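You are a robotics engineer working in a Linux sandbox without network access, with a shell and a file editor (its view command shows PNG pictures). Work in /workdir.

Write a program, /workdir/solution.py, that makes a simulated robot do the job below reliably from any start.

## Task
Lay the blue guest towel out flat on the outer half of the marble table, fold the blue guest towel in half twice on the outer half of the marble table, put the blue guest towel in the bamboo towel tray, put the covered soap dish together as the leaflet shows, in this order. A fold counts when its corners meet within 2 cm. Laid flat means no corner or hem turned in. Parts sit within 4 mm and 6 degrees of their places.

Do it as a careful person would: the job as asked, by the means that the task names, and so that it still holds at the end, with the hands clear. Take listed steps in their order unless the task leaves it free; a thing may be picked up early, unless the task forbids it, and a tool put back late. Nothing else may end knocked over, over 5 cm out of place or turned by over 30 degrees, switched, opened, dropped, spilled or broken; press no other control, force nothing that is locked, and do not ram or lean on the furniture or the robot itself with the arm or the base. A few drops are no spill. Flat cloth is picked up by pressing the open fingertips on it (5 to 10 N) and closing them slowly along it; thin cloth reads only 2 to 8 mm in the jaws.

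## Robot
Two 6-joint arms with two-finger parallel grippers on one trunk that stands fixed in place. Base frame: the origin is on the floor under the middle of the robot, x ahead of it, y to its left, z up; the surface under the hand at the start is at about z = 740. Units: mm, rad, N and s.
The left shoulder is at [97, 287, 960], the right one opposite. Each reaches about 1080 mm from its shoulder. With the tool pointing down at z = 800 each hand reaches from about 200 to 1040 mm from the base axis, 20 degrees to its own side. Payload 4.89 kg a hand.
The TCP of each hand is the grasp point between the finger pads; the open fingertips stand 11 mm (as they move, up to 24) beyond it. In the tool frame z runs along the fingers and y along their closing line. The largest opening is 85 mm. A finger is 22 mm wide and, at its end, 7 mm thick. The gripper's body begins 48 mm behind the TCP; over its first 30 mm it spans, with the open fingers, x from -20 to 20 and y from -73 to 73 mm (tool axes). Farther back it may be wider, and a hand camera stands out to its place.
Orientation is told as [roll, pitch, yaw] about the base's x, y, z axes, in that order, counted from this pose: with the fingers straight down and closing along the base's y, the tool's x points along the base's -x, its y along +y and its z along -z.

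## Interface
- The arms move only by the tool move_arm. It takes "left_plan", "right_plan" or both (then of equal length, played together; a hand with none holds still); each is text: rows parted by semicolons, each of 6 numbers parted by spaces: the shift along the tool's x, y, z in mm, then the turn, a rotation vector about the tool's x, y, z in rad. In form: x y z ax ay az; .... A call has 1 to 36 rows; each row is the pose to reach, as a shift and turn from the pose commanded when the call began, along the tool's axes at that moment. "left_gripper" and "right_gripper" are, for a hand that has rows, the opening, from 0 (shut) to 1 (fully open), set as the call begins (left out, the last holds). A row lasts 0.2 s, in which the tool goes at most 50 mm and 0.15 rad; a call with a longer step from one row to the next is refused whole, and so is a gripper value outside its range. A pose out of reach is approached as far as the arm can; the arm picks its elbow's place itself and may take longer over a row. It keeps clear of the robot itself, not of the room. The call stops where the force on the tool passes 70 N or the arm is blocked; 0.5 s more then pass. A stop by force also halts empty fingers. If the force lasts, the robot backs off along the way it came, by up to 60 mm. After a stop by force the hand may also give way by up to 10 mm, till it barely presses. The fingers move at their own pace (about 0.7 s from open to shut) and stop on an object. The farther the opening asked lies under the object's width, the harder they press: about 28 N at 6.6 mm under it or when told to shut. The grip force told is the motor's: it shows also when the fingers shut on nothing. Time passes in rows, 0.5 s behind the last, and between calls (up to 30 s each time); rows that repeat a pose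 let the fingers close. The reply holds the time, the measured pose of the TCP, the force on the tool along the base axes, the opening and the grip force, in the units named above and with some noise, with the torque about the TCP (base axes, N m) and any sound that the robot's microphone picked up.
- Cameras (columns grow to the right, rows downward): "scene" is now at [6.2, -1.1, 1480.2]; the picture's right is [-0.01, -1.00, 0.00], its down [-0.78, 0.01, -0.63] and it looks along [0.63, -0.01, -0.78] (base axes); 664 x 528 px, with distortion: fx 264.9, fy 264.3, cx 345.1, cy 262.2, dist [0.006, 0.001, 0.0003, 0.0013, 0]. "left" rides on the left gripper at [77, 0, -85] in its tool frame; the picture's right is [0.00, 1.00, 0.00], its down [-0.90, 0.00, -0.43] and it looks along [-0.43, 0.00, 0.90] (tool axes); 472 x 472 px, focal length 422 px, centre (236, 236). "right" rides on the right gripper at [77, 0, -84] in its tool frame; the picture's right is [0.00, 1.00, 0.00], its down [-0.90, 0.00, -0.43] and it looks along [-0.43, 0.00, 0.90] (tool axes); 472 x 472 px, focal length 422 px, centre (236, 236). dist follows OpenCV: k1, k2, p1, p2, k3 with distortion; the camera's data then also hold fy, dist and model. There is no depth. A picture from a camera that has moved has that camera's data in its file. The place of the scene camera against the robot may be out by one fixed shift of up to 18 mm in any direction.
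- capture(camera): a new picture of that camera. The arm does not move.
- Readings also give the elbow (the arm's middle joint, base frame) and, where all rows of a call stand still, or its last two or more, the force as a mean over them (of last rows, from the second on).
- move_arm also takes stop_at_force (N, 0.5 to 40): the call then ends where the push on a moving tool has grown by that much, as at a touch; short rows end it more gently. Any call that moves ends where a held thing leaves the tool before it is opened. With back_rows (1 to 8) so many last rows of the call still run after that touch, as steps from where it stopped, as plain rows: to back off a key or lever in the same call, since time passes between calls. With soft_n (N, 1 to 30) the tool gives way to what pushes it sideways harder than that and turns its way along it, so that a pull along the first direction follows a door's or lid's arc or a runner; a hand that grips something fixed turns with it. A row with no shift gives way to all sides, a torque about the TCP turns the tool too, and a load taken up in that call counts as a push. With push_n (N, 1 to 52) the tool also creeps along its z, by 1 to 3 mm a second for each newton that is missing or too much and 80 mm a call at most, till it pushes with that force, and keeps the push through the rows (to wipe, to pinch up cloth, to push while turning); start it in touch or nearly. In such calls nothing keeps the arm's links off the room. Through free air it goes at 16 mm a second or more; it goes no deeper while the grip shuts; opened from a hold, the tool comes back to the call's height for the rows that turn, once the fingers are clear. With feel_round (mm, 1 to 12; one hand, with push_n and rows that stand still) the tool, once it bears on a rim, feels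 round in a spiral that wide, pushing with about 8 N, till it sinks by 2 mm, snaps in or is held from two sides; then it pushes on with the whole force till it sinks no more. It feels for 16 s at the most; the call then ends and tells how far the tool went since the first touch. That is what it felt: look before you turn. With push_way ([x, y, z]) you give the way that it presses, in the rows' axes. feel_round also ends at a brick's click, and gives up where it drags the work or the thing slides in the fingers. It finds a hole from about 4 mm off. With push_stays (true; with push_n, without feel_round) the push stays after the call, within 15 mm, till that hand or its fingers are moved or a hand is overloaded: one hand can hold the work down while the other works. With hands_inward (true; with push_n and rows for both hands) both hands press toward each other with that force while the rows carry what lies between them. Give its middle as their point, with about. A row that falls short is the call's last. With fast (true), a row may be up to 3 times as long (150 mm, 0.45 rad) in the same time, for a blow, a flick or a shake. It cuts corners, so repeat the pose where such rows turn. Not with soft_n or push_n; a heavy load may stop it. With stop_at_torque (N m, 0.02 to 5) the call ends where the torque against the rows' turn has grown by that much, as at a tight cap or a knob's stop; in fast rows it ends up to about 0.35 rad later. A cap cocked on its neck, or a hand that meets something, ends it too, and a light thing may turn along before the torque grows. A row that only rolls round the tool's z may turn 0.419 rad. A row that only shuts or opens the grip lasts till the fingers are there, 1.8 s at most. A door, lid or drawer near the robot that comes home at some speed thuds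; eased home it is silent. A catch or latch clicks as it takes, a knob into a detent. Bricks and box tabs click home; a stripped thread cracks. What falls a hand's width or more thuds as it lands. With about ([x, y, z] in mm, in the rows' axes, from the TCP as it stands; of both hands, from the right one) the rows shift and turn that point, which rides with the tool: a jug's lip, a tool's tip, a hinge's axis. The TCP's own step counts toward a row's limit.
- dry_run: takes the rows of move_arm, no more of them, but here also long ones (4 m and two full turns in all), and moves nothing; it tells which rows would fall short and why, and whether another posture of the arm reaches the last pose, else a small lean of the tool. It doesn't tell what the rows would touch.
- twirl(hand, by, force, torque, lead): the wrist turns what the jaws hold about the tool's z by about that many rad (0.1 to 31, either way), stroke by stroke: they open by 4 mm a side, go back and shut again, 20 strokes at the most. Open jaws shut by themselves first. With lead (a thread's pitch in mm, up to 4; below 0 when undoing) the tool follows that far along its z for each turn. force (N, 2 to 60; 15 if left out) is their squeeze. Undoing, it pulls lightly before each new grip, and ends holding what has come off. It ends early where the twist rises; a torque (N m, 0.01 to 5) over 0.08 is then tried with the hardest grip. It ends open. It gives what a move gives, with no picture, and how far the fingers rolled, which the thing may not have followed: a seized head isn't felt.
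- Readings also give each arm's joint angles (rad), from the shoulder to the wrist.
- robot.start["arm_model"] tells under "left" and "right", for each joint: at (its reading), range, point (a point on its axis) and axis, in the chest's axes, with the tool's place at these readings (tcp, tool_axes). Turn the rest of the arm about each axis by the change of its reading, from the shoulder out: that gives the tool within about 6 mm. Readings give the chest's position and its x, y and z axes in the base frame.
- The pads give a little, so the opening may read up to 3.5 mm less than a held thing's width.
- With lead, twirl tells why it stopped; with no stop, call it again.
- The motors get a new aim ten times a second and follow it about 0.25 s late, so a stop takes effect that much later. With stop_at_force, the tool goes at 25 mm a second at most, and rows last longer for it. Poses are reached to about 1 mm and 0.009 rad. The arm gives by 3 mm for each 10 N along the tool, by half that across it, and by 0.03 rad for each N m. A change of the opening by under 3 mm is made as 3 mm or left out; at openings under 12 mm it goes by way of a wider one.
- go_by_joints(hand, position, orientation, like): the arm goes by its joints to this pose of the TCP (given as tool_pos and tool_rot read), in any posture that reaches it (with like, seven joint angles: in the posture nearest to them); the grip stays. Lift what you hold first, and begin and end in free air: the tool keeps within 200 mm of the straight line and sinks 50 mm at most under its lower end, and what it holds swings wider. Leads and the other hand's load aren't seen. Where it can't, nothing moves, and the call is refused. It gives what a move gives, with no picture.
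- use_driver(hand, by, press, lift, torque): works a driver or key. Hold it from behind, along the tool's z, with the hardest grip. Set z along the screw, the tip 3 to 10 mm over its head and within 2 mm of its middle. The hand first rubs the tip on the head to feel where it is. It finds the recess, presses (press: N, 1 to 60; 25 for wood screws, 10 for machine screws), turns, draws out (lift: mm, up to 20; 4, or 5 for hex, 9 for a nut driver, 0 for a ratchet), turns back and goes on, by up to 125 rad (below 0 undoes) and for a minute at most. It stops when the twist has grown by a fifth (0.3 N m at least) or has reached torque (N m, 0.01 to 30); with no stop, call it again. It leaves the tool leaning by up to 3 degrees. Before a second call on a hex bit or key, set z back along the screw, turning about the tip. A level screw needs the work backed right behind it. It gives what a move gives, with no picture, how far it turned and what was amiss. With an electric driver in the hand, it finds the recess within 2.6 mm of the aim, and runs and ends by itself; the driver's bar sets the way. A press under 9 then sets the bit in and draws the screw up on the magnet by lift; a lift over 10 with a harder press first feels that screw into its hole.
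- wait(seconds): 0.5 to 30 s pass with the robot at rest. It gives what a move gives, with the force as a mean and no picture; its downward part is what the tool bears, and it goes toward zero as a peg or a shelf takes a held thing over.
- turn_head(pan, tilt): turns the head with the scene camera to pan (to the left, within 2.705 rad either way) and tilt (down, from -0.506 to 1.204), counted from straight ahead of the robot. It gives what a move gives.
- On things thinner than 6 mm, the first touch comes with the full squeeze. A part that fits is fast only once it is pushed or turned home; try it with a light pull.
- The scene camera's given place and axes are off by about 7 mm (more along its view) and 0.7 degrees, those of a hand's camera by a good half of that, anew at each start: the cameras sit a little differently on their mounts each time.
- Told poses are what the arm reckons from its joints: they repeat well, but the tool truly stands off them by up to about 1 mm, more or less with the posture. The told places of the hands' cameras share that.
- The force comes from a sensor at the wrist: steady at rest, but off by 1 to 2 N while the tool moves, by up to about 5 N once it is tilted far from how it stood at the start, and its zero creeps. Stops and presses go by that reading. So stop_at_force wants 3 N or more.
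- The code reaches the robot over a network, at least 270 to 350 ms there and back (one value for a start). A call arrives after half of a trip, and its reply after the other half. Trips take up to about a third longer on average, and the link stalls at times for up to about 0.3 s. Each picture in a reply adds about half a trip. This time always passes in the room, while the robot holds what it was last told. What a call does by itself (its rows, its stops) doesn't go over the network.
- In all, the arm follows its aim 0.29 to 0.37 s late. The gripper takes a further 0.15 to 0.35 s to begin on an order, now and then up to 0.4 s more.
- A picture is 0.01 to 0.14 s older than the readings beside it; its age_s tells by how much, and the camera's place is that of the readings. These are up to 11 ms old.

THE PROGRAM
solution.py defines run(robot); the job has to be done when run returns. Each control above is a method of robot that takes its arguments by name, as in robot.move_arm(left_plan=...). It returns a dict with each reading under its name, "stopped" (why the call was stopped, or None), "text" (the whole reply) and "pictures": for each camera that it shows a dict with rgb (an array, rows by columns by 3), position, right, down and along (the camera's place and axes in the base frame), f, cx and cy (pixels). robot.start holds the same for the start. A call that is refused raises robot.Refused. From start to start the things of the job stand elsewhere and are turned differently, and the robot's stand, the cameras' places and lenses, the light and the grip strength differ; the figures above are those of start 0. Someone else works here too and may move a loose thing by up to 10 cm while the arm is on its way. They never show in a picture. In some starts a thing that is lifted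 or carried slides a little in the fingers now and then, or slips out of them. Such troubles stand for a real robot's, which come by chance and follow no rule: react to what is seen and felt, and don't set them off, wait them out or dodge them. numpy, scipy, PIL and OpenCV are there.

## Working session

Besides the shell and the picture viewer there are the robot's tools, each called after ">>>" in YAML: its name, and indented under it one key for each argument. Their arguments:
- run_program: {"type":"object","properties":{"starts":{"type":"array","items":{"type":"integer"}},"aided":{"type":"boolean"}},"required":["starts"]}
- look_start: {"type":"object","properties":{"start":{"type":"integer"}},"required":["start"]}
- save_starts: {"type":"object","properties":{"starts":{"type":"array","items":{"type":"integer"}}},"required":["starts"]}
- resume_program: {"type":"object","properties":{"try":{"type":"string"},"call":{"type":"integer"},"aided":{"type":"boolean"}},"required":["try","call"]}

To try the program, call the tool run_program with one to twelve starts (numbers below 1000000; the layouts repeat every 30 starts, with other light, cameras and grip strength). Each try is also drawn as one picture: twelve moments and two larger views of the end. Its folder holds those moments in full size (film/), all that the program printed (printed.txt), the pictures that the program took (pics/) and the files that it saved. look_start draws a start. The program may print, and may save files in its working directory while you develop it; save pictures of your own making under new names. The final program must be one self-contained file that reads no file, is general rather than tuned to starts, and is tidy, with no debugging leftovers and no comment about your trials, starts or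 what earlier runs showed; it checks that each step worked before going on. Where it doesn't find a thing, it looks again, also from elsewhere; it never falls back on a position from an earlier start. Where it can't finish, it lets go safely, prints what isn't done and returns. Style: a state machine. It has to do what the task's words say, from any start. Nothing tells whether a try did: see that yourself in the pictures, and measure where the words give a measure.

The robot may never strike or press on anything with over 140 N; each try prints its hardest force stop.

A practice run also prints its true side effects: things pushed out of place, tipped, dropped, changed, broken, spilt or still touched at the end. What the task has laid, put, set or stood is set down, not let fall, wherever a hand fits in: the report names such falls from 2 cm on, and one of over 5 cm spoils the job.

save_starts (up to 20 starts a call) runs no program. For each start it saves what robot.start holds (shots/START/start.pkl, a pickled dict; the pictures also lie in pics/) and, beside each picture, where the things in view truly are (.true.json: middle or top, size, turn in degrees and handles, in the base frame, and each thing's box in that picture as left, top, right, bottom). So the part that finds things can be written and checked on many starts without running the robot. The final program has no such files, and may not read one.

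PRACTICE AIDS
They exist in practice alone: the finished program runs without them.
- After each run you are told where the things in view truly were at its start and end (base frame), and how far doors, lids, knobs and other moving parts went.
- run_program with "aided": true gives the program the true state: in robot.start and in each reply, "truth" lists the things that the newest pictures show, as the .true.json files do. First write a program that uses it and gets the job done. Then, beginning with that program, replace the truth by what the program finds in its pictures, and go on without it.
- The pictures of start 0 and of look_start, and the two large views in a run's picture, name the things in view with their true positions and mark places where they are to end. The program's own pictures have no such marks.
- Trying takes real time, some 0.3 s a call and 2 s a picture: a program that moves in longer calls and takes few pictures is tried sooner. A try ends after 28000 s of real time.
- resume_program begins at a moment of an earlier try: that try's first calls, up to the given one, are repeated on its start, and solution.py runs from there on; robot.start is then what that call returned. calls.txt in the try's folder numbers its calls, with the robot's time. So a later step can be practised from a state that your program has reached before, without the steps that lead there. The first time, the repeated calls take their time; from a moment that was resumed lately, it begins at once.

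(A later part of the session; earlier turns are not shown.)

```bash
cd /workdir && cat src/c_things.py && sed -n 1,400p src/f_job.py
```

```text
# ---------------------------------------------------------------- rigid things

BOARD_TOP = TABLE_Z + 8
TRAY_FLOOR = TABLE_Z + 6

STANDING = (10, 10, 0.1, 0.001, 0.001, 0.1)
LYING = (10, 10, 5, 0.15, 0.15, 0.2)

TRAY = Shape((300, 220, 26), (prism(300, 220, 15, 0, 26), woodiness, 15))
BOARD = Shape((340, 190, 8), (prism(340, 190, 12, 0, 8), darkness, 8))
DISH = Shape((130, 86, 20), (np.vstack([prism(130.2, 86, 14, 0, 5.7), prism(111, 67, 7, 6, 19.5)]), brightness, 8))
GRID = Shape((100, 56, 22), *[(prism(99.6, 8.1, 0.5, 14.5, 22, (0, side)), woodiness, 15)
                              for side in (-24, -8, 8, 24)])
SOAP = Shape((46, 34, 22), (rounded_block(46, 34, 5.8, 0, 22, 4.6), lilacness, 15))
KNOB = Shape((22, 22, 78), (rounded_block(22, 22, 11, 68, 78, 2), blueness, 25))
COVER = Shape((123, 79, 78), KNOB.pieces[0], (rounded_block(122.7, 79.6, 13.4, 0, 53.5, 4.8), brightness, -5))


def find_front_edge(views):
    """x of the table's front edge, where the picture turns from dark floor to bright marble."""
    middle = np.mean([view.tool.place for view in views], 0)
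    chart = Chart(views, middle, (900, 900), TABLE_Z)
    light = np.log(brightness(chart.rgb) + 20)
    rise = np.where(chart.seen[4:] & chart.seen[:-4], np.clip(light[4:] - light[:-4], -0.8, 0.8), 0)
    score = cv2.GaussianBlur(rise.sum(1) * chart.cell, (1, 5), 0).ravel()
    if score.max() < 120:
        return None
    return float(chart.points[np.argmax(score > 0.6 * score.max()) + 4, 0, 0])


def sight_front_edge(view, front, y_from, y_to):
    """x of the table's front edge along a stretch of it, from a close picture taken over the table."""
    points = np.linspace((front, y_from, TABLE_Z), (front, y_to, TABLE_Z), 30)
    pixels = view.project(points)
    outward = unit(view.project(points[0] - AHEAD) - pixels[0])
    offsets, strength = view.find_edges(brightness, pixels, np.tile(outward, (len(pixels), 1)), 10)
    edge = view.locate(pixels + np.outer(offsets, outward), TABLE_Z)[view.sees(pixels) & (strength > 15), 0]
    return float(np.median(edge)) if len(edge) > 10 else front


def table_chart(views, front, middle_y, width, z, cell=2.0):
    """Chart of the table's outer half, leaving out the floor that shows before its edge."""
    chart = Chart(views, (front + 200, middle_y), (460, width), z, cell)
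    camera = views[0].camera.place
    hidden_by_edge = camera[0] + (front - camera[0]) * (camera[2] - z) / (camera[2] - TABLE_Z)
    chart.seen &= chart.points[..., 0] > hidden_by_edge + 3
    return chart


def find_tray(views, front):
    chart = table_chart(views, front, views[0].tool.place[1], 1100, TABLE_Z + 22, 4.0)
    for guess in chart.rectangles(woodiness, TRAY.size, 40, 2, np.radians(np.arange(50, 131, 4))):
        start = Pose(at(guess.place, TABLE_Z), guess.axes)
        pose, share = TRAY.fit(views, start, STANDING, (15, 8, 4, 2))
        if share > 0.6:
            return pose
    return None


def find_board(views, front):
    chart = table_chart(views, front, views[0].tool.place[1], 900, BOARD_TOP, 3.0)
    for guess in chart.rectangles(darkness, BOARD.size, 20, 3, np.radians(np.arange(-20, 21, 2.5))):
        start = Pose(at(guess.place, TABLE_Z), guess.axes)
        pose, share = BOARD.fit(views, start, STANDING, (8, 4, 2))
        if share > 0.35:
            return pose
    return None


def best_fit(fits):
    return max(fits, key=lambda fit: fit[1])


def fit_any_yaw(shape, views, start):
    trials = [Pose(start.place, turn(yaw * UP) @ start.axes) for yaw in np.radians(np.arange(0, 180, 10))]
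    return best_fit(shape.fit(views, trial, LYING, (7, 4, 2)) for trial in trials)


def fit_any_way_up(shape, views, middle):
    trials = [Pose(middle - axes @ (shape.size * UP / 2), axes) for axes in Rotation.random(90, 0).as_matrix()]
    pose, share = best_fit(shape.fit(views, trial, (15, 15, 15, 0.4, 0.4, 0.4), (14, 8, 4, 2)) for trial in trials)
    return (pose if pose.axes[2, 2] > 0 else compose(pose, Pose(shape.size * UP, turn(np.pi * AHEAD)))), share


def spot(shape, view, front, board):
    """Rough poses of the things of one shape on and about the board, the clearest first."""
    mark, channel, height, contrast, count = {
        DISH: (DISH, brightness, 5, 15, 3), GRID: (GRID, woodiness, 16, 40, 1),
        SOAP: (SOAP, lilacness, 14, 25, 2), COVER: (KNOB, blueness, 72, 40, 1)}[shape]
    chart = table_chart([view], front, board.place[1], 640, BOARD_TOP + height)
    fits = []
    for guess in chart.rectangles(channel, mark.size, contrast, 4):
        start = Pose(at(guess.place, BOARD_TOP), guess.axes)
        pose, share = mark.fit([view], start, (10, 10, 2, 0.03, 0.03, 0.2))
        if share > 0.5:
            fits.append(fit_any_yaw(shape, [view], pose) if shape is COVER else (pose, share))
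    found = [pose for pose, share in sorted(fits, key=lambda fit: -fit[1]) if share > 0.4]
    if shape is SOAP:
        for pose in found:
            chart.seen &= (abs(to_own(pose, chart.points)[..., :2]) > SOAP.size[:2] / 2 + 4).any(-1)
        patches = chart.blobs(lilacness(chart.rgb) > 16, 250, 5000, speck=8)
        found += [shifted(chart.box(patch)[0], -height * UP) for patch in patches]
    return found[:count]


# ---------------------------------------------------------------- the job

STEPS = ('lay the towel out flat', 'fold the towel in half', 'fold the towel in half again',
         'put the towel in the tray', 'put the soap dish together')

ROOM = 570.0                # free length of table that laying the towel out takes
EDGE_MARGIN = 22.0          # between the table's front edge and the towel

Fold = namedtuple('Fold', 'length opening bite inset held slack height swing aside')
FIRST_FOLD = Fold(298.0, 44.0, 36.0, 18.0, 33.0, 0.0, 16.0, 0.0, {'left': -9.0, 'right': 14.0})
SECOND_FOLD = Fold(448.0, 60.0, 50.0, 55.0, 38.0, 0.0, 29.0, 0.4, {'left': 0.0, 'right': 0.0})
Flap = namedtuple('Flap', 'corner target outward')

OVERHANG = 35.0             # of the folded towel's corners over the table's edge, for a finger to get under them
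CLAMP_YAW = 0.06            # keeps the gripper's body off that edge
CLAMP_BITE = 32.0
CLAMP_LEANS = (1.15, 1.05, 0.95, 0.85, 0.75)

Part = namedtuple('Part', 'name shape seat closing width depth hover')
PARTS = (
    Part('drain grid', GRID, level((0, 0, 8)), 1, 56.0, 10.0, 26.0),
    Part('first soap', SOAP, level((23.5, 0, 30), np.pi / 2), 0, 46.0, 16.0, 25.0),
    Part('second soap', SOAP, level((-23.5, 0, 30), np.pi / 2), 0, 46.0, 16.0, 25.0),
    Part('cover', COVER, level((0, 0, 6)), 0, 22.0, 16.0, 62.0),
)
IN_FINGERS = {GRID: (5, 0.3, 3, 0.02, 0.08, 0.01), SOAP: (0.3, 5, 3, 0.02, 0.02, 0.01), COVER: (1, 5, 3, 0.08, 0.02, 0.06)}


def grasp_on(part, pose, back=np.zeros(3)):
    """The left tool's pose for holding a part that lies in this pose, or for standing back from that."""
    axes = pose.axes @ downward(0.0 if part.closing else np.pi / 2)
    return reaching('left', to_base(pose, UP * (part.shape.size[2] - part.depth)) + back, axes, part.width)


def turned_for(part, pose, yaw):
    """Of the part's two equal poses, half a turn apart, the one held with the tool's yaw nearer to yaw."""
    if -grasp_on(part, pose).axes[:, 0] @ turn(yaw * UP)[:, 0] >= 0:
        return pose
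    return compose(pose, level(np.zeros(3), np.pi))


def sits(shape, pose, seat, tolerance):
    offset = shape.middle(pose) - shape.middle(seat)
    yaw = wrap(heading(pose.axes[:, 0]) - heading(seat.axes[:, 0]), np.pi)
    return distance(offset[:2], 0) < tolerance and abs(offset[2]) < 4 and abs(yaw) < 0.07 and tilt_of(pose) < 0.1


def clamping(tips, angle):
    """Poses that bring the lower finger along the table's edge under overhanging cloth, and close on it there."""
    axes = downward(-CLAMP_YAW, 0, angle)
    return [Pose(tips + along * unit(at(axes[:, 2], 0)) + height * UP - axes @ (0, -opening / 2, fingertip(opening)), axes)
            for along, height, opening in ((-55, 70, OPEN), (-55, -19, OPEN), (0, -30, OPEN), (0, -10, 48), (0, 5, 14))]


def choose_corners(tips, middle, front, avoid):
    """Two free corners on one edge of the towel, the left hand's first."""
    pairs = []
    for index, one in enumerate(tips):
        for other in tips[:index]:
            left, right = sorted((one, other), key=lambda tip: -tip.place @ (0.6, 1, 0))
            span = at(left.place - right.place, 0)
            outward = np.cross(unit(span), UP)
            aside = (left.place - middle) @ outward
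            if not 170 < distance(span, 0) < TOWEL_LENGTH + 25:
                continue
            cost = sum(tip.clutter + 0.0003 * (tip.place[0] - front)
                       + 0.15 * any(distance(tip.place[:2], place[:2]) < 70 for place in avoid) for tip in (left, right))
            cost += 0.2 * (abs(aside) < 35) + 0.2 * (aside < 0 and distance(span, 0) > TOWEL_WIDTH + 25)
            pairs.append((cost, {'left': left, 'right': right}))
    return min(pairs, key=lambda pair: pair[0])[1] if pairs else None


class Job:
    """The state machine. Each state is a method that returns the next one."""

    def __init__(self, robot):
        self.arms = Arms(robot)
        self.done = 0
        self.tries = {}
        self.front = self.middle_y = self.limit = None
        self.tray = self.tray_home = self.board = self.dish = self.origin = self.held = None
        self.view = self.cloth = self.tips = self.ends = self.places = None
        self.last_held = []
        self.loose = {}
        self.seated = 0
        self.resume = self.survey

    def run(self):
        state = self.survey
        try:
            while state:
                try:
                    state = state()
                except Interrupted as stop:
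                    print('Interrupted:', stop)
                    state = self.recover
        except Trouble as trouble:
            print('Giving up:', trouble)
            self.leave()
        for step in STEPS[self.done:]:
            print('Not done:', step)

    def attempt(self, what, limit):
        self.tries[what] = self.tries.get(what, 0) + 1
        if self.tries[what] > limit:
            raise Trouble('could not ' + what)

    # ------------------------------------------------------------ finding things

    def overlook(self, places):
        """Pictures of the whole depth of the table's outer half, for each hand from above its y."""
        return self.arms.look_from({hand: Pose(np.array([self.front + 85, y, 1250]), downward())
                                    for hand, y in places.items()})

    def search(self, name, hand, y, find):
        for shift in (0, 110, -60, 220):
            found = find(self.overlook({hand: y + SIDE[hand] * shift}))
            if found:
                return found
        raise Trouble('cannot find the ' + name)

    def search_tray(self, y):
        self.tray = self.search('tray', 'right', y, lambda views: find_tray(views, self.front))

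    def survey(self):
        self.attempt('find the table and the towel', 4)
        shift = np.array([(0, 0, 0), (120, 0, 0), (-60, -150, 0), (60, 150, 0)][self.tries['find the table and the towel'] - 1])
        views = self.arms.look_from({hand: Pose(shift + (400, 120 + 210 * SIDE[hand], 1250), downward()) for hand in HANDS})
        self.front = find_front_edge(views)
        if self.front is None:
            return self.survey
        self.cloth = find_cloth(views, (self.front + 200, 120 + shift[1]), TABLE_Z + 20, (380, 900), 2.0)
        return self.find_surroundings if self.cloth else self.survey

    def find_surroundings(self):
        y = self.cloth.middle[1]
        views = self.overlook({'left': y + 320, 'right': y - 300})
        self.tray = find_tray(views[1:], self.front)
        if not self.tray:
            self.search_tray(y - 300)
        self.tray_home = self.tray
        self.board = find_board(views[:1], self.front)
        if not self.board:
            self.board = self.search('soap board', 'left', y + 320, lambda more: find_board(more, self.front))
            views = self.overlook({'left': self.board.place[1]})
        things = [(BOARD, self.board)] + [(shape, pose) for shape in (SOAP, GRID)
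                                          for pose in spot(shape, views[0], self.front, self.board)
                                          if pose.place[0] < self.front + 380]
        self.limit = min(to_base(pose, shape.vertices)[:, 1].min() for shape, pose in things)
        self.middle_y = self.limit - 45 - TOWEL_LENGTH / 2
        return self.make_room

    # ------------------------------------------------------------ the tray

    def slide_tray(self, goal):
        """Take the tray by its right wall and slide it to the goal. Returns whether it was found to be there."""
        arms = self.arms
        wall = Pose(np.array([3 - TRAY.size[0] / 2, 0, 38]), downward(-np.pi / 2))
        arms.rise(['right'], 900)
        view, = arms.look_from({'right': viewpoint('right', self.tray.place - 40 * LEFT, 400, downward())})
        tray, share = TRAY.fit([view], self.tray, STANDING, (10, 5, 2))
        if share < 0.55:
            self.search_tray(self.tray.place[1])
            return False
        self.tray = tray
        if distance(tray.place, goal.place) < 12:
            return True
        grasp = compose(tray, wall)
        arms.move(Leg({'right': shifted(grasp, 60 * UP)}), Leg({'right': grasp}, 25), grip={'right': 30})
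        arms.stay(['right'], opening=0)
        if 3 < arms.opening('right') < 12:
            arms.move(Leg({'right': compose(goal, wall)}, 25))
            self.tray = goal
        arms.release(['right'], 30)
        return False

    def make_room(self):
        """Slide the tray aside for the time that the towel needs the table."""
        self.resume = self.make_room
        self.attempt('slide the tray aside', 5)
        excess = to_base(self.tray_home, TRAY.vertices)[:, 1].max() - (self.limit - ROOM)
        goal = shifted(self.tray_home, -max(excess, 0) * LEFT)
        return self.inspect_towel if self.slide_tray(goal) else self.make_room

    def return_tray(self):
        self.resume = self.return_tray
        self.attempt('slide the tray back', 5)
        return self.find_dish if self.slide_tray(self.tray_home) else self.return_tray

    # ------------------------------------------------------------ laying the towel out

    def look_at_towel(self, middle):
        poses = {hand: viewpoint(hand, at(middle, TABLE_Z) + 55 * SIDE[hand] * LEFT, 540, downward(0, 0.12, -0.2 * SIDE[hand]))
                 for hand in HANDS}
        self.arms.rise(HANDS, 880)
        farther = max(HANDS, key=lambda hand: -SIDE[hand] * (self.arms.aim[hand].place[1] - middle[1]))
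        if abs(self.arms.aim['left'].place[1] - self.arms.aim['right'].place[1]) < 220:
            self.arms.move(Leg({farther: poses[farther]}), grip={farther: OPEN})
        return self.arms.look_from(poses)

    def inspect_towel(self):
        self.resume, self.done = self.inspect_towel, 0
        self.attempt('lay the towel out flat', 12)
        middle = np.array([self.front + 175, self.middle_y, TABLE_Z])
        for shift in (0, 120, -240):
            views = self.look_at_towel(middle + shift * LEFT)
            self.cloth = find_cloth(views, middle, TABLE_Z + LAYER)
            if self.cloth:
                break
        else:
            raise Trouble('cannot find the towel')
        if not self.cloth.whole:
            views += self.look_at_towel(self.cloth.middle)
            self.cloth = find_cloth(views, self.cloth.middle, TABLE_Z + LAYER)
        on_table = self.cloth.outline[:, 0].min() > self.front
        if self.cloth.lies_flat() and on_table and self.cloth.lengthwise()[1] > 0.9:
            self.done = 1
            return self.fold_lengthwise
        self.tips = choose_corners(find_tips(views[-2:], self.cloth.middle), self.cloth.middle, self.front, self.last_held)
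        return self.lay_out if self.tips else self.shake_out

    def lay_out(self):
        """Take two corners, lift and stretch the edge between them, and lay the towel down with a drag."""
        arms, tips = self.arms, self.tips
        span = at(tips['left'].place - tips['right'].place, 0)
        side = np.sign(np.cross(span, tips['left'].place - self.cloth.middle)[2]) or 1.0

        def plan(long_edge):
            way, across = (-side * AHEAD, LEFT) if long_edge else (side * LEFT, AHEAD)
            return way, across, {hand: unit(-way - SIDE[hand] * across) for hand in HANDS}

        _, _, inward = plan(distance(span, 0) > TOWEL_WIDTH + 25)
        finger = {hand: -np.sign(inward[hand][1]) for hand in HANDS}

        def tool_axes(hand, toward_cloth):
            return downward(heading(finger[hand] * toward_cloth) + np.pi / 2)

        poses = {hand: reaching(hand, at(tip.place + 16 * tip.inward, TABLE_Z + 9), tool_axes(hand, tip.inward), 52)
                 for hand, tip in tips.items()}
        views = arms.look_from({hand: shifted(pose, 140 * UP) for hand, pose in poses.items()})
        for hand, view in zip(poses, views):
            near = find_cloth([view], tips[hand].place, tips[hand].place[2], (300, 300))
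            if not near or all(distance(tip.place, tips[hand].place) > 25 for tip in near.tips()):
                return self.inspect_towel
        self.last_held = [tip.place for tip in tips.values()]
        if not arms.pinch(poses, 52):
            return self.inspect_towel

        centre = np.array([self.front + 115, self.middle_y + 30, TABLE_Z + 410])

        def hanging(direction, half, axes):
            return {hand: reaching(hand, centre + SIDE[hand] * half * direction, axes[hand]) for hand in HANDS}

        def held_span():
            return distance(arms.fingertips('left'), arms.fingertips('right'))

        axes = {hand: tool_axes(hand, inward[hand]) for hand in HANDS}
        direction, half = unit(span), min(held_span() / 2, 190 if distance(span, 0) > TOWEL_WIDTH + 25 else 112)
        arms.move(Leg({hand: shifted(arms.aim[hand], 80 * UP) for hand in HANDS}, 30), Leg(hanging(direction, half, axes), 40))
        for widest in (150, 235):
            apart = {hand: shifted(arms.aim[hand], SIDE[hand] * (widest - held_span() / 2) * direction) for hand in HANDS}
            if widest > held_span() / 2 and arms.feel(Leg(apart, 5), 3):
                break
        half = min(held_span() / 2 - 2, 205)
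        way, across, inward = plan(half > 152)
        axes = {hand: tool_axes(hand, inward[hand]) for hand in HANDS}
        swing = wrap(heading(across) - heading(direction))
        legs = [Leg(hanging(turn(angle * UP) @ direction, half, axes))
                for angle in np.linspace(0, swing, 1 + int(abs(swing) // 1.2), endpoint=False)[1:]]
        if half > 152:
            end, length, run = self.front + (EDGE_MARGIN + 265 if way[0] > 0 else EDGE_MARGIN + 35), 275, 50 if way[0] > 0 else 25
            end = np.array([end, self.middle_y, 0])
        else:
            end, length, run = self.limit - (69 if way[1] > 0 else 503), 425, 60
            end = np.array([self.front + EDGE_MARGIN + TOWEL_WIDTH / 2 - 6, end, 0])
        ends = {hand: end + SIDE[hand] * half * across for hand in HANDS}
        arms.move(*legs, *dragging(ends, axes, way, length, run, TABLE_Z, 9, 36)[half > 152:])
        self.last_held = list(ends.values())
        arms.release(HANDS, 45)
        return self.inspect_towel

    def shake_out(self):
        """Lift the towel by one point and lay it down in a line, so that other corners come to show."""
        self.resume, self.done = self.inspect_towel, 0
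        self.attempt('bring out the corners of the towel', 3)
        arms = self.arms
        arms.rise(HANDS, 900)
        self.park('left')
        tip = min(self.cloth.tips(), key=lambda tip: tip.clutter, default=Tip(self.cloth.middle, LEFT, 0))
        axes = closing_along(tip.inward, 0)
        grasp = reaching('right', at(tip.place + 16 * tip.inward, TABLE_Z + 12), axes, 52)
        arms.move(Leg({'right': shifted(grasp, 140 * UP)}))
        if arms.pinch({'right': grasp}, 52):
            end = np.array([self.front + 170, self.middle_y - 200, 0])
            legs = dragging({'right': end}, {'right': downward()}, -LEFT, 420, 20, TABLE_Z, 12, 40)
            arms.move(Leg({'right': shifted(arms.aim['right'], 250 * UP)}), *legs)
            arms.release(['right'], 45)
        self.last_held = []
        return self.inspect_towel

    # ------------------------------------------------------------ folding

    def look_at_ends(self, places, along, away, z):
        """Each hand looks closely at its end of the towel. Returns what each sees of it."""
        views = self.arms.look_from({hand: viewpoint(hand, at(places[hand], z) - 40 * SIDE[hand] * along, away,
                                                     downward(heading(-SIDE[hand] * along))) for hand in HANDS})
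        return {hand: find_cloth([view], places[hand], z, (420, 320), 1.0) for hand, view in zip(HANDS, views)}

    def sight_target(self, hand, flap, way, z):
        """From the hand that holds a flap: the corner that it is to meet, and how far the fold is from that."""
        cloth = find_cloth([self.arms.look(hand)], flap.target - 100 * way, z, (480, 480), 1.0)
        corner, flaw = cloth.corner(way, flap.outward, flap.target) if cloth else (None, np.inf)
        if flaw > 25 or distance(corner[:2], flap.target[:2]) > 35:
            return None, None
        border = cloth.outline[abs((corner - cloth.outline) @ flap.outward - 10) < 25]
        return corner, ((corner - border) @ way).max()

    def fold_over(self, fold, way, flaps, z):
        """Take the towel by the corners of one hem and lay them on the corners across the fold.

        How much cloth the fingers have taken in shows on the way, from where the fold forms.
        """
        arms = self.arms
        axes = {hand: closing_along(way, heading(-flap.outward)) for hand, flap in flaps.items()}
        grips = {hand: at(flap.corner + (fold.bite - fold.opening / 2) * way - fold.inset * flap.outward, z + 2)
                 for hand, flap in flaps.items()}
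        poses = {hand: reaching(hand, grips[hand], axes[hand], fold.opening) for hand in flaps}
        arms.move(Leg({hand: shifted(pose, 120 * UP) for hand, pose in poses.items()}), grip={hand: fold.opening for hand in flaps})
        if not arms.pinch(poses, fold.opening):
            return False
        held = {hand: fold.held for hand in flaps}
        flaps = {hand: flap._replace(target=grips[hand] + (fold.length - fold.held) * way + flap.outward * (
            (flap.target - grips[hand]) @ flap.outward)) for hand, flap in flaps.items()}

        def stations(*rows):
            legs = []
            for ahead, height, tilt, swing, step in rows:
                poses = {}
                for hand, flap in flaps.items():
                    free = fold.length / 2 - held[hand]
                    end = flap.target - held[hand] * way + (fold.aside[hand] - fold.inset) * flap.outward
                    place = grips[hand] + (end - grips[hand]) * ahead / 2
                    swung = turn(swing * fold.swing * np.cross(way, flap.outward)) @ axes[hand]
                    poses[hand] = reaching(hand, at(place, TABLE_Z + max(height * free, fold.height)), lean(swung, -way, tilt))
                legs.append(Leg(poses, step))
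            return legs

        arms.move(*stations((0.1, 0.25, 0, 0.3, 12), (0.45, 0.6, 0, 1, 24), (0.95, 0.9, 0.1, 1, 24), (1.35, 0.83, 0.22, 0.8, 20)), hold=1)
        for hand, flap in flaps.items():
            corner, reach = self.sight_target(hand, flap, way, z)
            if reach:
                tips = arms.fingertips(hand)
                hanging = np.hypot((tips - corner) @ way + reach, tips[2] - TABLE_Z)
                held[hand] = float(np.clip(fold.length - fold.slack - reach - hanging, 16, fold.bite + 14))
                flaps[hand] = flap._replace(target=corner)
            self.note(hand, 'S0', corner, reach, reach and fold.length - reach - hanging, held[hand])
        arms.move(*stations((1.48, 0.78, 0.2, 0.7, 18), (1.72, 0.56, 0.15, 0.6, 18)), hold=1)
        for hand, flap in flaps.items():
            corner, reach = self.sight_target(hand, flap, way, z)
            if reach:
                flaps[hand] = flap._replace(target=corner)
            self.note(hand, 'S1', corner, reach)
        arms.move(*stations((1.9, 0.32, 0, 0.4, 14), (2.0, 0, 0, 0, 8)))
        self.note('end', [arms.fingertips(hand) for hand in flaps])
        arms.release(flaps, 50, aside=12 * way)
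        return True

    def note(self, *words):
        pass

    def fold_lengthwise(self):
        """Fold the far hem onto the near one."""
        along, z = self.cloth.lengthwise(), TABLE_Z + LAYER
        way = np.cross(UP, along)
        places = {hand: self.cloth.box.place + SIDE[hand] * along * self.cloth.length / 2 for hand in HANDS}
        flaps = {}
        for hand, cloth in self.look_at_ends(places, along, 390, z).items():
            outward = SIDE[hand] * along
            found = [cloth.corner(sign * way, outward, places[hand] + sign * way * TOWEL_WIDTH / 2) for sign in (-1, 1) if cloth]
            if not found or max(flaw for _, flaw in found) > 20:
                return self.inspect_towel
            flaps[hand] = Flap(found[0][0], found[1][0], outward)
        self.note('corners', [flap[:2] for flap in flaps.values()])
        if not self.fold_over(FIRST_FOLD, way, flaps, z):
            return self.inspect_towel
        self.places = {hand: flap.target - 95 * way for hand, flap in flaps.items()}
        return self.check_strip

    def check_strip(self):
        """Halves that miss each other make the strip wider than half the towel."""
        along, z = unit(self.places['left'] - self.places['right']), TABLE_Z + 1.5 * LAYER
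        outward = np.cross(UP, along)
        self.ends = {}
        for hand, cloth in self.look_at_ends(self.places, along, 290, z).items():
            end = cloth and cloth.end(SIDE[hand] * along)
            if not end:
                return self.inspect_towel
            corner, flaw = cloth.corner(outward, SIDE[hand] * along, end.middle + outward * end.width / 2)
```

```bash
cd /workdir && sed -n 400,760p src/f_job.py
```

```text
            corner, flaw = cloth.corner(outward, SIDE[hand] * along, end.middle + outward * end.width / 2)
            self.note(hand, 'strip', corner, flaw, end.width)
            if flaw > 30 or abs(end.width - TOWEL_WIDTH / 2) > 30:
                return self.inspect_towel
            self.ends[hand] = corner
        self.done = 2
        return self.fold_across

    def fold_across(self):
        """Fold the strip's left end onto its right one."""
        way = unit(self.ends['right'] - self.ends['left'])
        flap = Flap(self.ends['left'], self.ends['right'], np.cross(way, UP))
        hand, idle = HANDS if self.ends['left'][1] + self.ends['right'][1] > 0 else HANDS[::-1]
        self.park(idle)
        if not self.fold_over(SECOND_FOLD, way, {hand: flap}, TABLE_Z + 1.5 * LAYER):
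            return self.check_strip
        if hand == 'left':
            self.park(hand)
        self.look_at_stack(flap.target - 112 * way - 75 * flap.outward, TABLE_Z)
        return self.check_stack

    def look_at_stack(self, middle, floor, pitch=0.2):
        for away in (340, 480):
            self.view, = self.arms.look_from({'right': viewpoint('right', at(middle, floor), away, downward(0, pitch))})
            self.cloth = find_cloth([self.view], middle, floor + 2 * LAYER, (500, 560), 1.0)
            if self.cloth and self.cloth.whole:
                break
            middle = self.cloth.middle if self.cloth else middle

    def stack_is_neat(self):
        return bool(self.cloth and self.cloth.whole and abs(self.cloth.length - TOWEL_LENGTH / 2) < 30
                    and abs(self.cloth.width - TOWEL_WIDTH / 2) < 30)

    def check_stack(self):
        if not self.stack_is_neat():
            return self.inspect_towel
        self.done = 3
        return self.slide_to_edge

    def open_corner(self):
        """The corner of the folded towel where its own four corners lie."""
        along = self.cloth.lengthwise()
        outward = np.cross(UP, along)
        guess = self.cloth.box.place + outward * self.cloth.width / 2 - along * self.cloth.length / 2
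        corner, flaw = self.cloth.corner(outward, -along, guess)
        return corner if flaw < 30 else guess

    def slide_stack(self, pivot, goal, yaw):
        """Press on the folded towel and slide it so that the pivot comes to the goal, turning it by yaw."""
        arms, middle = self.arms, self.cloth.middle
        start = reaching('right', at(middle + 15 * unit(at(goal - pivot, 0)), middle[2] + 14), downward(), OPEN)
        arms.move(Leg({'right': shifted(start, 50 * UP)}), Leg({'right': start}, 25), grip={'right': OPEN})
        arms.press(['right'], 5)
        end = compose(level(at(goal, 0), yaw), shifted(arms.aim['right'], -at(pivot, 0)))
        stop = arms.play(arms.rows([Leg({'right': end}, 12)]), push_n=5)
        if stop:
            raise Interrupted(stop)
        arms.rise(['right'], 840)

    def slide_to_edge(self):
        """Bring the folded towel's corners out over the table's edge, where the right hand has room."""
        self.attempt('slide the towel to the edge', 5)
        corner = self.open_corner()
        goal = np.array([self.front - OVERHANG, self.limit - 255, 0])
        self.slide_stack(corner, goal, np.pi / 2 - heading(self.cloth.lengthwise()))
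        self.look_at_stack(goal + (75, 80, 0), TABLE_Z, 0.3)
        if not self.cloth:
            return self.inspect_towel
        self.front = sight_front_edge(self.view, self.front, goal[1] - 100, goal[1] - 25)
        self.note('edge', self.front, self.open_corner())
        return self.stow if abs(self.front - self.open_corner()[0] - OVERHANG) < 7 else self.slide_to_edge

    def stow(self):
        """Clamp the four corners from above and below and lay the towel into the tray with a drag."""
        self.attempt('put the towel in the tray', 4)
        arms = self.arms
        tips = np.array([self.front - 20, self.open_corner()[1] + CLAMP_BITE, TABLE_Z])
        paths = (clamping(tips, angle) for angle in CLAMP_LEANS)
        path = next((path for path in paths if arms.can_reach('right', [shifted(pose, -3 * (UP + AHEAD)) for pose in path])), None)
        if not path:
            raise Trouble('cannot reach under the towel')
        self.note('lean', float(np.degrees(tilt_of(Pose(0, -path[0].axes)))))
        above, beside, under, half_shut, shut = ({'right': pose} for pose in path)
        arms.move(Leg(above), grip={'right': OPEN})
        arms.move(Leg(beside, 30), Leg(under, 15))
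        self.note('look', 'round')
        arms.move(Leg(half_shut, 6), grip={'right': 48}, hold=1)
        arms.move(Leg(shut, 4), grip={'right': 0}, hold=2)
        self.note('look', 'clamped')
        if arms.opening('right') < 3:
            raise Trouble('could not take the towel')
        along = self.tray.axes[:, 0] * np.sign(self.tray.axes[1, 0])
        across = np.cross(along, UP)
        end = self.tray.place - (106 - CLAMP_BITE) * along - 50 * across
        laying = downward(heading(across) - CLAMP_YAW)
        legs = dragging({'right': end}, {'right': laying}, turn(-0.4 * UP) @ -along, 235, 35, TRAY_FLOOR, 20, 20)
        legs = [Leg({'right': reaching('right', to_base(leg.poses['right'], 24 * UP), lean(laying, -laying[:, 1], angle))}, leg.step)
                for leg, angle in zip(legs, (0, 0, 0, 0, 0.2, 0.5, 0.7, 0.7))]
        arms.move(Leg({'right': shifted(arms.aim['right'], 60 * UP + 10 * AHEAD)}, 18),
                  Leg({'right': reaching('right', tips + (80, 70, 285), laying)}, 30), legs[0], hold=3)
        self.note('look', 'hanging')
        arms.move(*legs[1:])
        self.note('look', 'laid')
        arms.release(['right'], 40)
        self.look_at_stack(self.tray.place, TRAY_FLOOR)
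        return self.check_tray

    def check_tray(self):
        if not self.stack_is_neat():
            raise Trouble('the towel came apart on its way to the tray')
        if (abs(to_own(self.tray, self.cloth.outline)[:, :2]) > TRAY.size[:2] / 2).any():
            raise Trouble('the towel hangs out of the tray')
        self.done = 4
        return self.return_tray

    # ------------------------------------------------------------ the soap dish

    def spot_parts(self, what):
        """Note roughly where the parts lie. Each further search for the same thing looks from elsewhere."""
        self.attempt(what, 9)
        self.arms.rise(['left'], 880)
        view, = self.overlook({'left': self.board.place[1] + (0, 0, 60, -60)[(self.tries[what] - 1) % 4]})
        self.loose = {shape: spot(shape, view, self.front, self.board) for shape in (DISH, GRID, SOAP, COVER)}
        for part in PARTS[1:] if self.dish else ():
            for index, pose in enumerate(self.loose[part.shape]):
                if distance(pose.place[:2], self.dish.place[:2]) < 65:
                    on_dish = view.locate(view.project(pose.place), self.seat_of(part).place[2])
                    self.loose[part.shape][index] = Pose(on_dish, pose.axes)

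    def find_dish(self):
        self.resume = self.find_dish
        self.park('right')
        self.spot_parts('find the soap dish')
        covers = [cover.place for cover in self.loose[COVER][:1]]
        for guess in sorted(self.loose[DISH], key=lambda pose: any(distance(pose.place, cover) < 60 for cover in covers)):
            poses = [viewpoint('left', guess.place + 15 * AHEAD, 230, downward(0, 0.15, roll)) for roll in (0.25, 0)]
            views = [self.arms.look_from({'left': pose})[0] for pose in poses]
            starts = [level(at(guess.place + step * AHEAD, BOARD_TOP), heading(guess.axes[:, 0])) for step in (0, -7, 7)]
            dish, share = best_fit(DISH.fit(views, start, (10, 10, 1, 0.005, 0.005, 0.1)) for start in starts)
            if share > 0.6:
                self.dish = dish
                if PARTS[self.seated].shape is GRID:
                    return self.fetch_part
                self.seated -= 1
                return self.check_part
        return self.find_dish

    def look_for_part(self):
        self.spot_parts('find the ' + PARTS[self.seated].name)
        return self.fetch_part

    def seat_of(self, part):
        return compose(self.dish, part.seat)

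    def examine(self, part, guess):
        """The part's pose from close pictures, the last from straight over it; None if it is not there."""
        views, pose = [], turned_for(part, guess, 0)

        def look(back):
            views.extend(self.arms.look_from({'left': grasp_on(part, level(pose.place, heading(pose.axes[:, 0])), back)}))
            self.hide_seated(views[-1], part.shape)

        for back in ((0, 50, 95), (0, 0, 85)):
            look(back)
            found, share = part.shape.fit(views, pose, LYING, (9, 6, 4, 2, 1.5))
            pose = found if share > 0.45 else pose
        if part.shape is SOAP and share < 0.68:
            look((30, -55, 90))
            pose, share = best_fit([SOAP.fit(views, pose, LYING), fit_any_way_up(SOAP, views, SOAP.middle(pose))])
        if part.shape is SOAP and tilt_of(pose) < 0.13:
            pose = level(SOAP.middle(pose) - SOAP.size * UP / 2, heading(pose.axes[:, 0]))
        return pose if share > 0.45 else None

    def take(self, pose, tool, width, margin):
        """Close the fingers on a part of this width. Returns whether they hold it."""
        arms = self.arms
        self.origin, self.held = tool, compose(inverse(tool), pose)
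        arms.move(Leg({'left': shifted(tool, -35 * tool.axes[:, 2])}, 30), grip={'left': width + margin})
        arms.feel(Leg({'left': tool}, 5), 6)
        if distance(arms.aim['left'].place, tool.place) < 5:
            arms.stay(['left'], opening=width - 10)
            if abs(arms.opening('left') - width) < 4:
                return True
        arms.release(['left'], width + margin)
        return False

    def fetch_part(self):
        self.resume = self.look_for_part
        part = PARTS[self.seated]
        taken = [self.seat_of(other).place for other in PARTS[:self.seated] if other.shape is part.shape]
        guesses = [pose for pose in self.loose[part.shape] if all(distance(pose.place, seat) > 22 for seat in taken)]
        guesses.sort(key=lambda pose: distance(pose.place, self.seat_of(part).place) > 45)
        pose = self.examine(part, guesses[0]) if guesses else None
        if not pose:
            return self.look_for_part
        self.attempt('seat the ' + part.name, 9)
        self.loose[part.shape] = guesses[1:]
        if part.shape is SOAP and tilt_of(pose) > 0.45:
            self.lay_soap_flat(pose)
            return self.look_for_part
        margin = (12, 12, 7, 16)[(self.tries['seat the ' + part.name] - 1) % 4]
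        return self.place_part if self.take(pose, grasp_on(part, pose), part.width, margin) else self.look_for_part

    def lay_soap_flat(self, pose):
        """Take a soap that stands on edge or leans, and tip it onto its face on the bare table."""
        axis = np.argmin(abs(pose.axes[2, :2]))
        closing, normal, width = pose.axes[:, axis], pose.axes[:, 2], SOAP.size[axis]
        down = unit(closing * closing[2] - UP)
        closing = closing * np.sign(np.cross(closing, down) @ normal)
        tips = SOAP.middle(pose) + 4 * down
        tool = Pose(tips - fingertip(width) * down, np.c_[np.cross(closing, down), closing, down])
        self.arms.move(Leg({'left': shifted(tool, 100 * UP)}))
        if self.take(pose, tool, width, 12):
            tips, upright = np.array([self.front + 130, self.board.place[1] - 220, TABLE_Z + 13]), downward(-np.pi / 2)
            tipped = reaching('left', tips, lean(upright, -LEFT, min(np.arccos(-normal @ down), 0.95)), width)
            self.carry(SOAP, Pose(tipped.place + 40 * UP, upright))
            self.arms.move(Leg({'left': shifted(tipped, 22 * UP)}))
            self.set_down(tipped)
            self.arms.release(['left'], width + 12)

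    def carry(self, shape, goal):
        """Bring the held part to the tool's goal, no higher than it takes to clear what lies on the way."""
        start = self.arms.aim['left']
        obstacles = [(DISH, self.dish)] + [(part.shape, self.seat_of(part)) for part in PARTS[:self.seated]]
        obstacles += [(other, pose) for other in (GRID, SOAP, COVER) for pose in self.loose[other]]
        path = []
        for share in np.linspace(0, 1, 2 + int(distance(start.place[:2], goal.place[:2]) / 20)):
            tool = between('left', start, goal, share)
            body = to_base(compose(tool, self.held), shape.block)
            floor = max([BOARD_TOP + 12] + [to_base(pose, other.block)[:, 2].max() + 17 for other, pose in obstacles
                                            if overlap(body, to_base(pose, other.block), 28)])
            path.append(shifted(tool, UP * (floor - body[:, 2].min())))
        self.arms.move(*[Leg({'left': pose}, 22) for pose in path + [goal]], hold=1)

    def set_down(self, goal):
        """Lower the held part till it bears. Returns how far above the goal the tool stopped."""
        self.arms.feel(Leg({'left': shifted(goal, -2.0 * UP)}, 2.2), 4)
        return self.arms.tool('left').place[2] - goal.place[2]

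    def put_back(self, part):
        self.carry(part.shape, shifted(self.origin, 18 * UP))
        self.set_down(self.origin)
        self.arms.release(['left'], part.width + 12)

    def place_part(self):
        """Look at the part in the fingers and at the dish under it, then set it down on its seat."""
        arms, part = self.arms, PARTS[self.seated]
        seat = turned_for(part, self.seat_of(part), heading(-arms.aim['left'].axes[:, 0]))
        off_twin = at(seat.place - self.dish.place, 0)
        self.carry(part.shape, shifted(compose(seat, inverse(self.held)), part.hover * UP + off_twin))
        view = arms.look('left')
        pose, share = best_fit(part.shape.fit([view], shifted(compose(view.tool, self.held), -slid * UP), IN_FINGERS[part.shape])
                               for slid in (0, 8))
        if share > 0.35:
            self.held = compose(inverse(view.tool), pose)
        view.hide(pose, part.shape.vertices * 1.03)
        self.hide_seated(view)
        dish, share = DISH.fit([view], self.dish, (2, 2, 0.1, 0.001, 0.001, 0.01), (4, 2, 1.5))
        if share < 0.55 or distance(dish.place, self.dish.place) > 3:
            self.put_back(part)
            return self.find_dish
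        goal = compose(seat, inverse(self.held))
        low = 9 if part.shape is SOAP else 19
        arms.move(Leg({'left': shifted(goal, part.hover * UP)}, 12), Leg({'left': shifted(goal, low * UP)}, 12))
        gap = self.set_down(goal)
        if gap > 6 and part.shape is not SOAP:
            arms.stay(['left'], 2, push_n=8, feel_round=5)
            gap = arms.tool('left').place[2] - goal.place[2]
        if gap > 8:
            self.put_back(part)
            return self.find_dish
        arms.release(['left'], part.width + 10, 30)
        return self.check_part

    def hide_seated(self, view, shape=None):
        """Leave the seated parts out of a picture, or those of one shape."""
        for part in PARTS[:self.seated]:
            if shape in (None, part.shape):
                view.hide(self.seat_of(part), part.shape.vertices * 1.04)

    def check_part(self):
        """Look whether the part just set down sits in its place, and its twin still does."""
        shape, yaw = PARTS[self.seated].shape, heading(-self.arms.aim['left'].axes[:, 0])
        pose = viewpoint('left', DISH.middle(self.dish), 270 if shape is COVER else 215, downward(yaw))
        view, = self.arms.look_from({'left': pose})
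        found = {index: shape.fit([view], self.seat_of(part), (10, 10, 2, 0.04, 0.04, 0.2))
                 for index, part in enumerate(PARTS[:self.seated + 1]) if part.shape is shape}
        for pose, _ in found.values():
            view.hide(pose, shape.vertices * 1.03)
        self.hide_seated(view)
        dish, share = DISH.fit([view], self.dish, (3, 3, 0.1, 0.001, 0.001, 0.03), (4, 2, 1.5))
        if share < 0.35 and shape is not COVER:
            self.seated += 1
            return self.find_dish
        if share > 0.5 and distance(dish.place, self.dish.place) > 2.5:
            self.dish = dish
        for self.seated, (pose, share) in found.items():
            part = PARTS[self.seated]
            if share < 0.45:
                return self.look_for_part
            tolerance = min(1.9 + 0.3 * self.tries['seat the ' + part.name], 3.2) if shape is SOAP else 3.5
            if not sits(shape, pose, self.seat_of(part), tolerance):
                self.loose[shape].insert(0, pose)
                return self.fetch_part
        self.seated += 1
        if self.seated < len(PARTS):
            return self.fetch_part
        self.done = len(STEPS)
        return self.finish

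    # ------------------------------------------------------------ ending and mishaps

    def parking(self, hand):
        return Pose(np.array([self.front + 70, self.middle_y + 480 * SIDE[hand], 1060]), downward(-0.6 * SIDE[hand]))

    def park(self, hand):
        self.arms.rise([hand], 900)
        self.arms.move(Leg({hand: self.parking(hand)}))

    def let_go(self):
        """Lower whatever the hands hold till it bears, open them and lift them clear."""
        arms = self.arms
        holding = [hand for hand in HANDS if arms.readings[hand + '_gripper_force'] > 10 and arms.opening(hand) > 1]
        if holding:
            low = {hand: shifted(arms.aim[hand], UP * min(TABLE_Z + 20 - arms.fingertips(hand)[2], 0)) for hand in holding}
            if max(arms.opening(hand) for hand in holding) < 15:
                arms.play({hand: path[:36] for hand, path in arms.rows([Leg(low, 30)]).items()})
            else:
                arms.feel(Leg(low, 5), 4)
            arms.release(holding, min(max(arms.opening(hand) for hand in holding) + 25, OPEN))
        arms.rise(HANDS, 900)

    def recover(self):
        self.attempt('move freely', 10)
        self.let_go()
        return self.resume

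    def finish(self):
        self.arms.rise(HANDS, 950)

    def leave(self):
        """Let go of everything and bring the tray back to its place."""
        try:
            self.let_go()
            if self.tray_home and distance(self.tray.place, self.tray_home.place) > 12:
                self.slide_tray(self.tray_home)
            self.finish()
        except (Interrupted, Trouble) as stop:
            print('Could not tidy up:', stop)


def run(robot):
    Job(robot).run()
```

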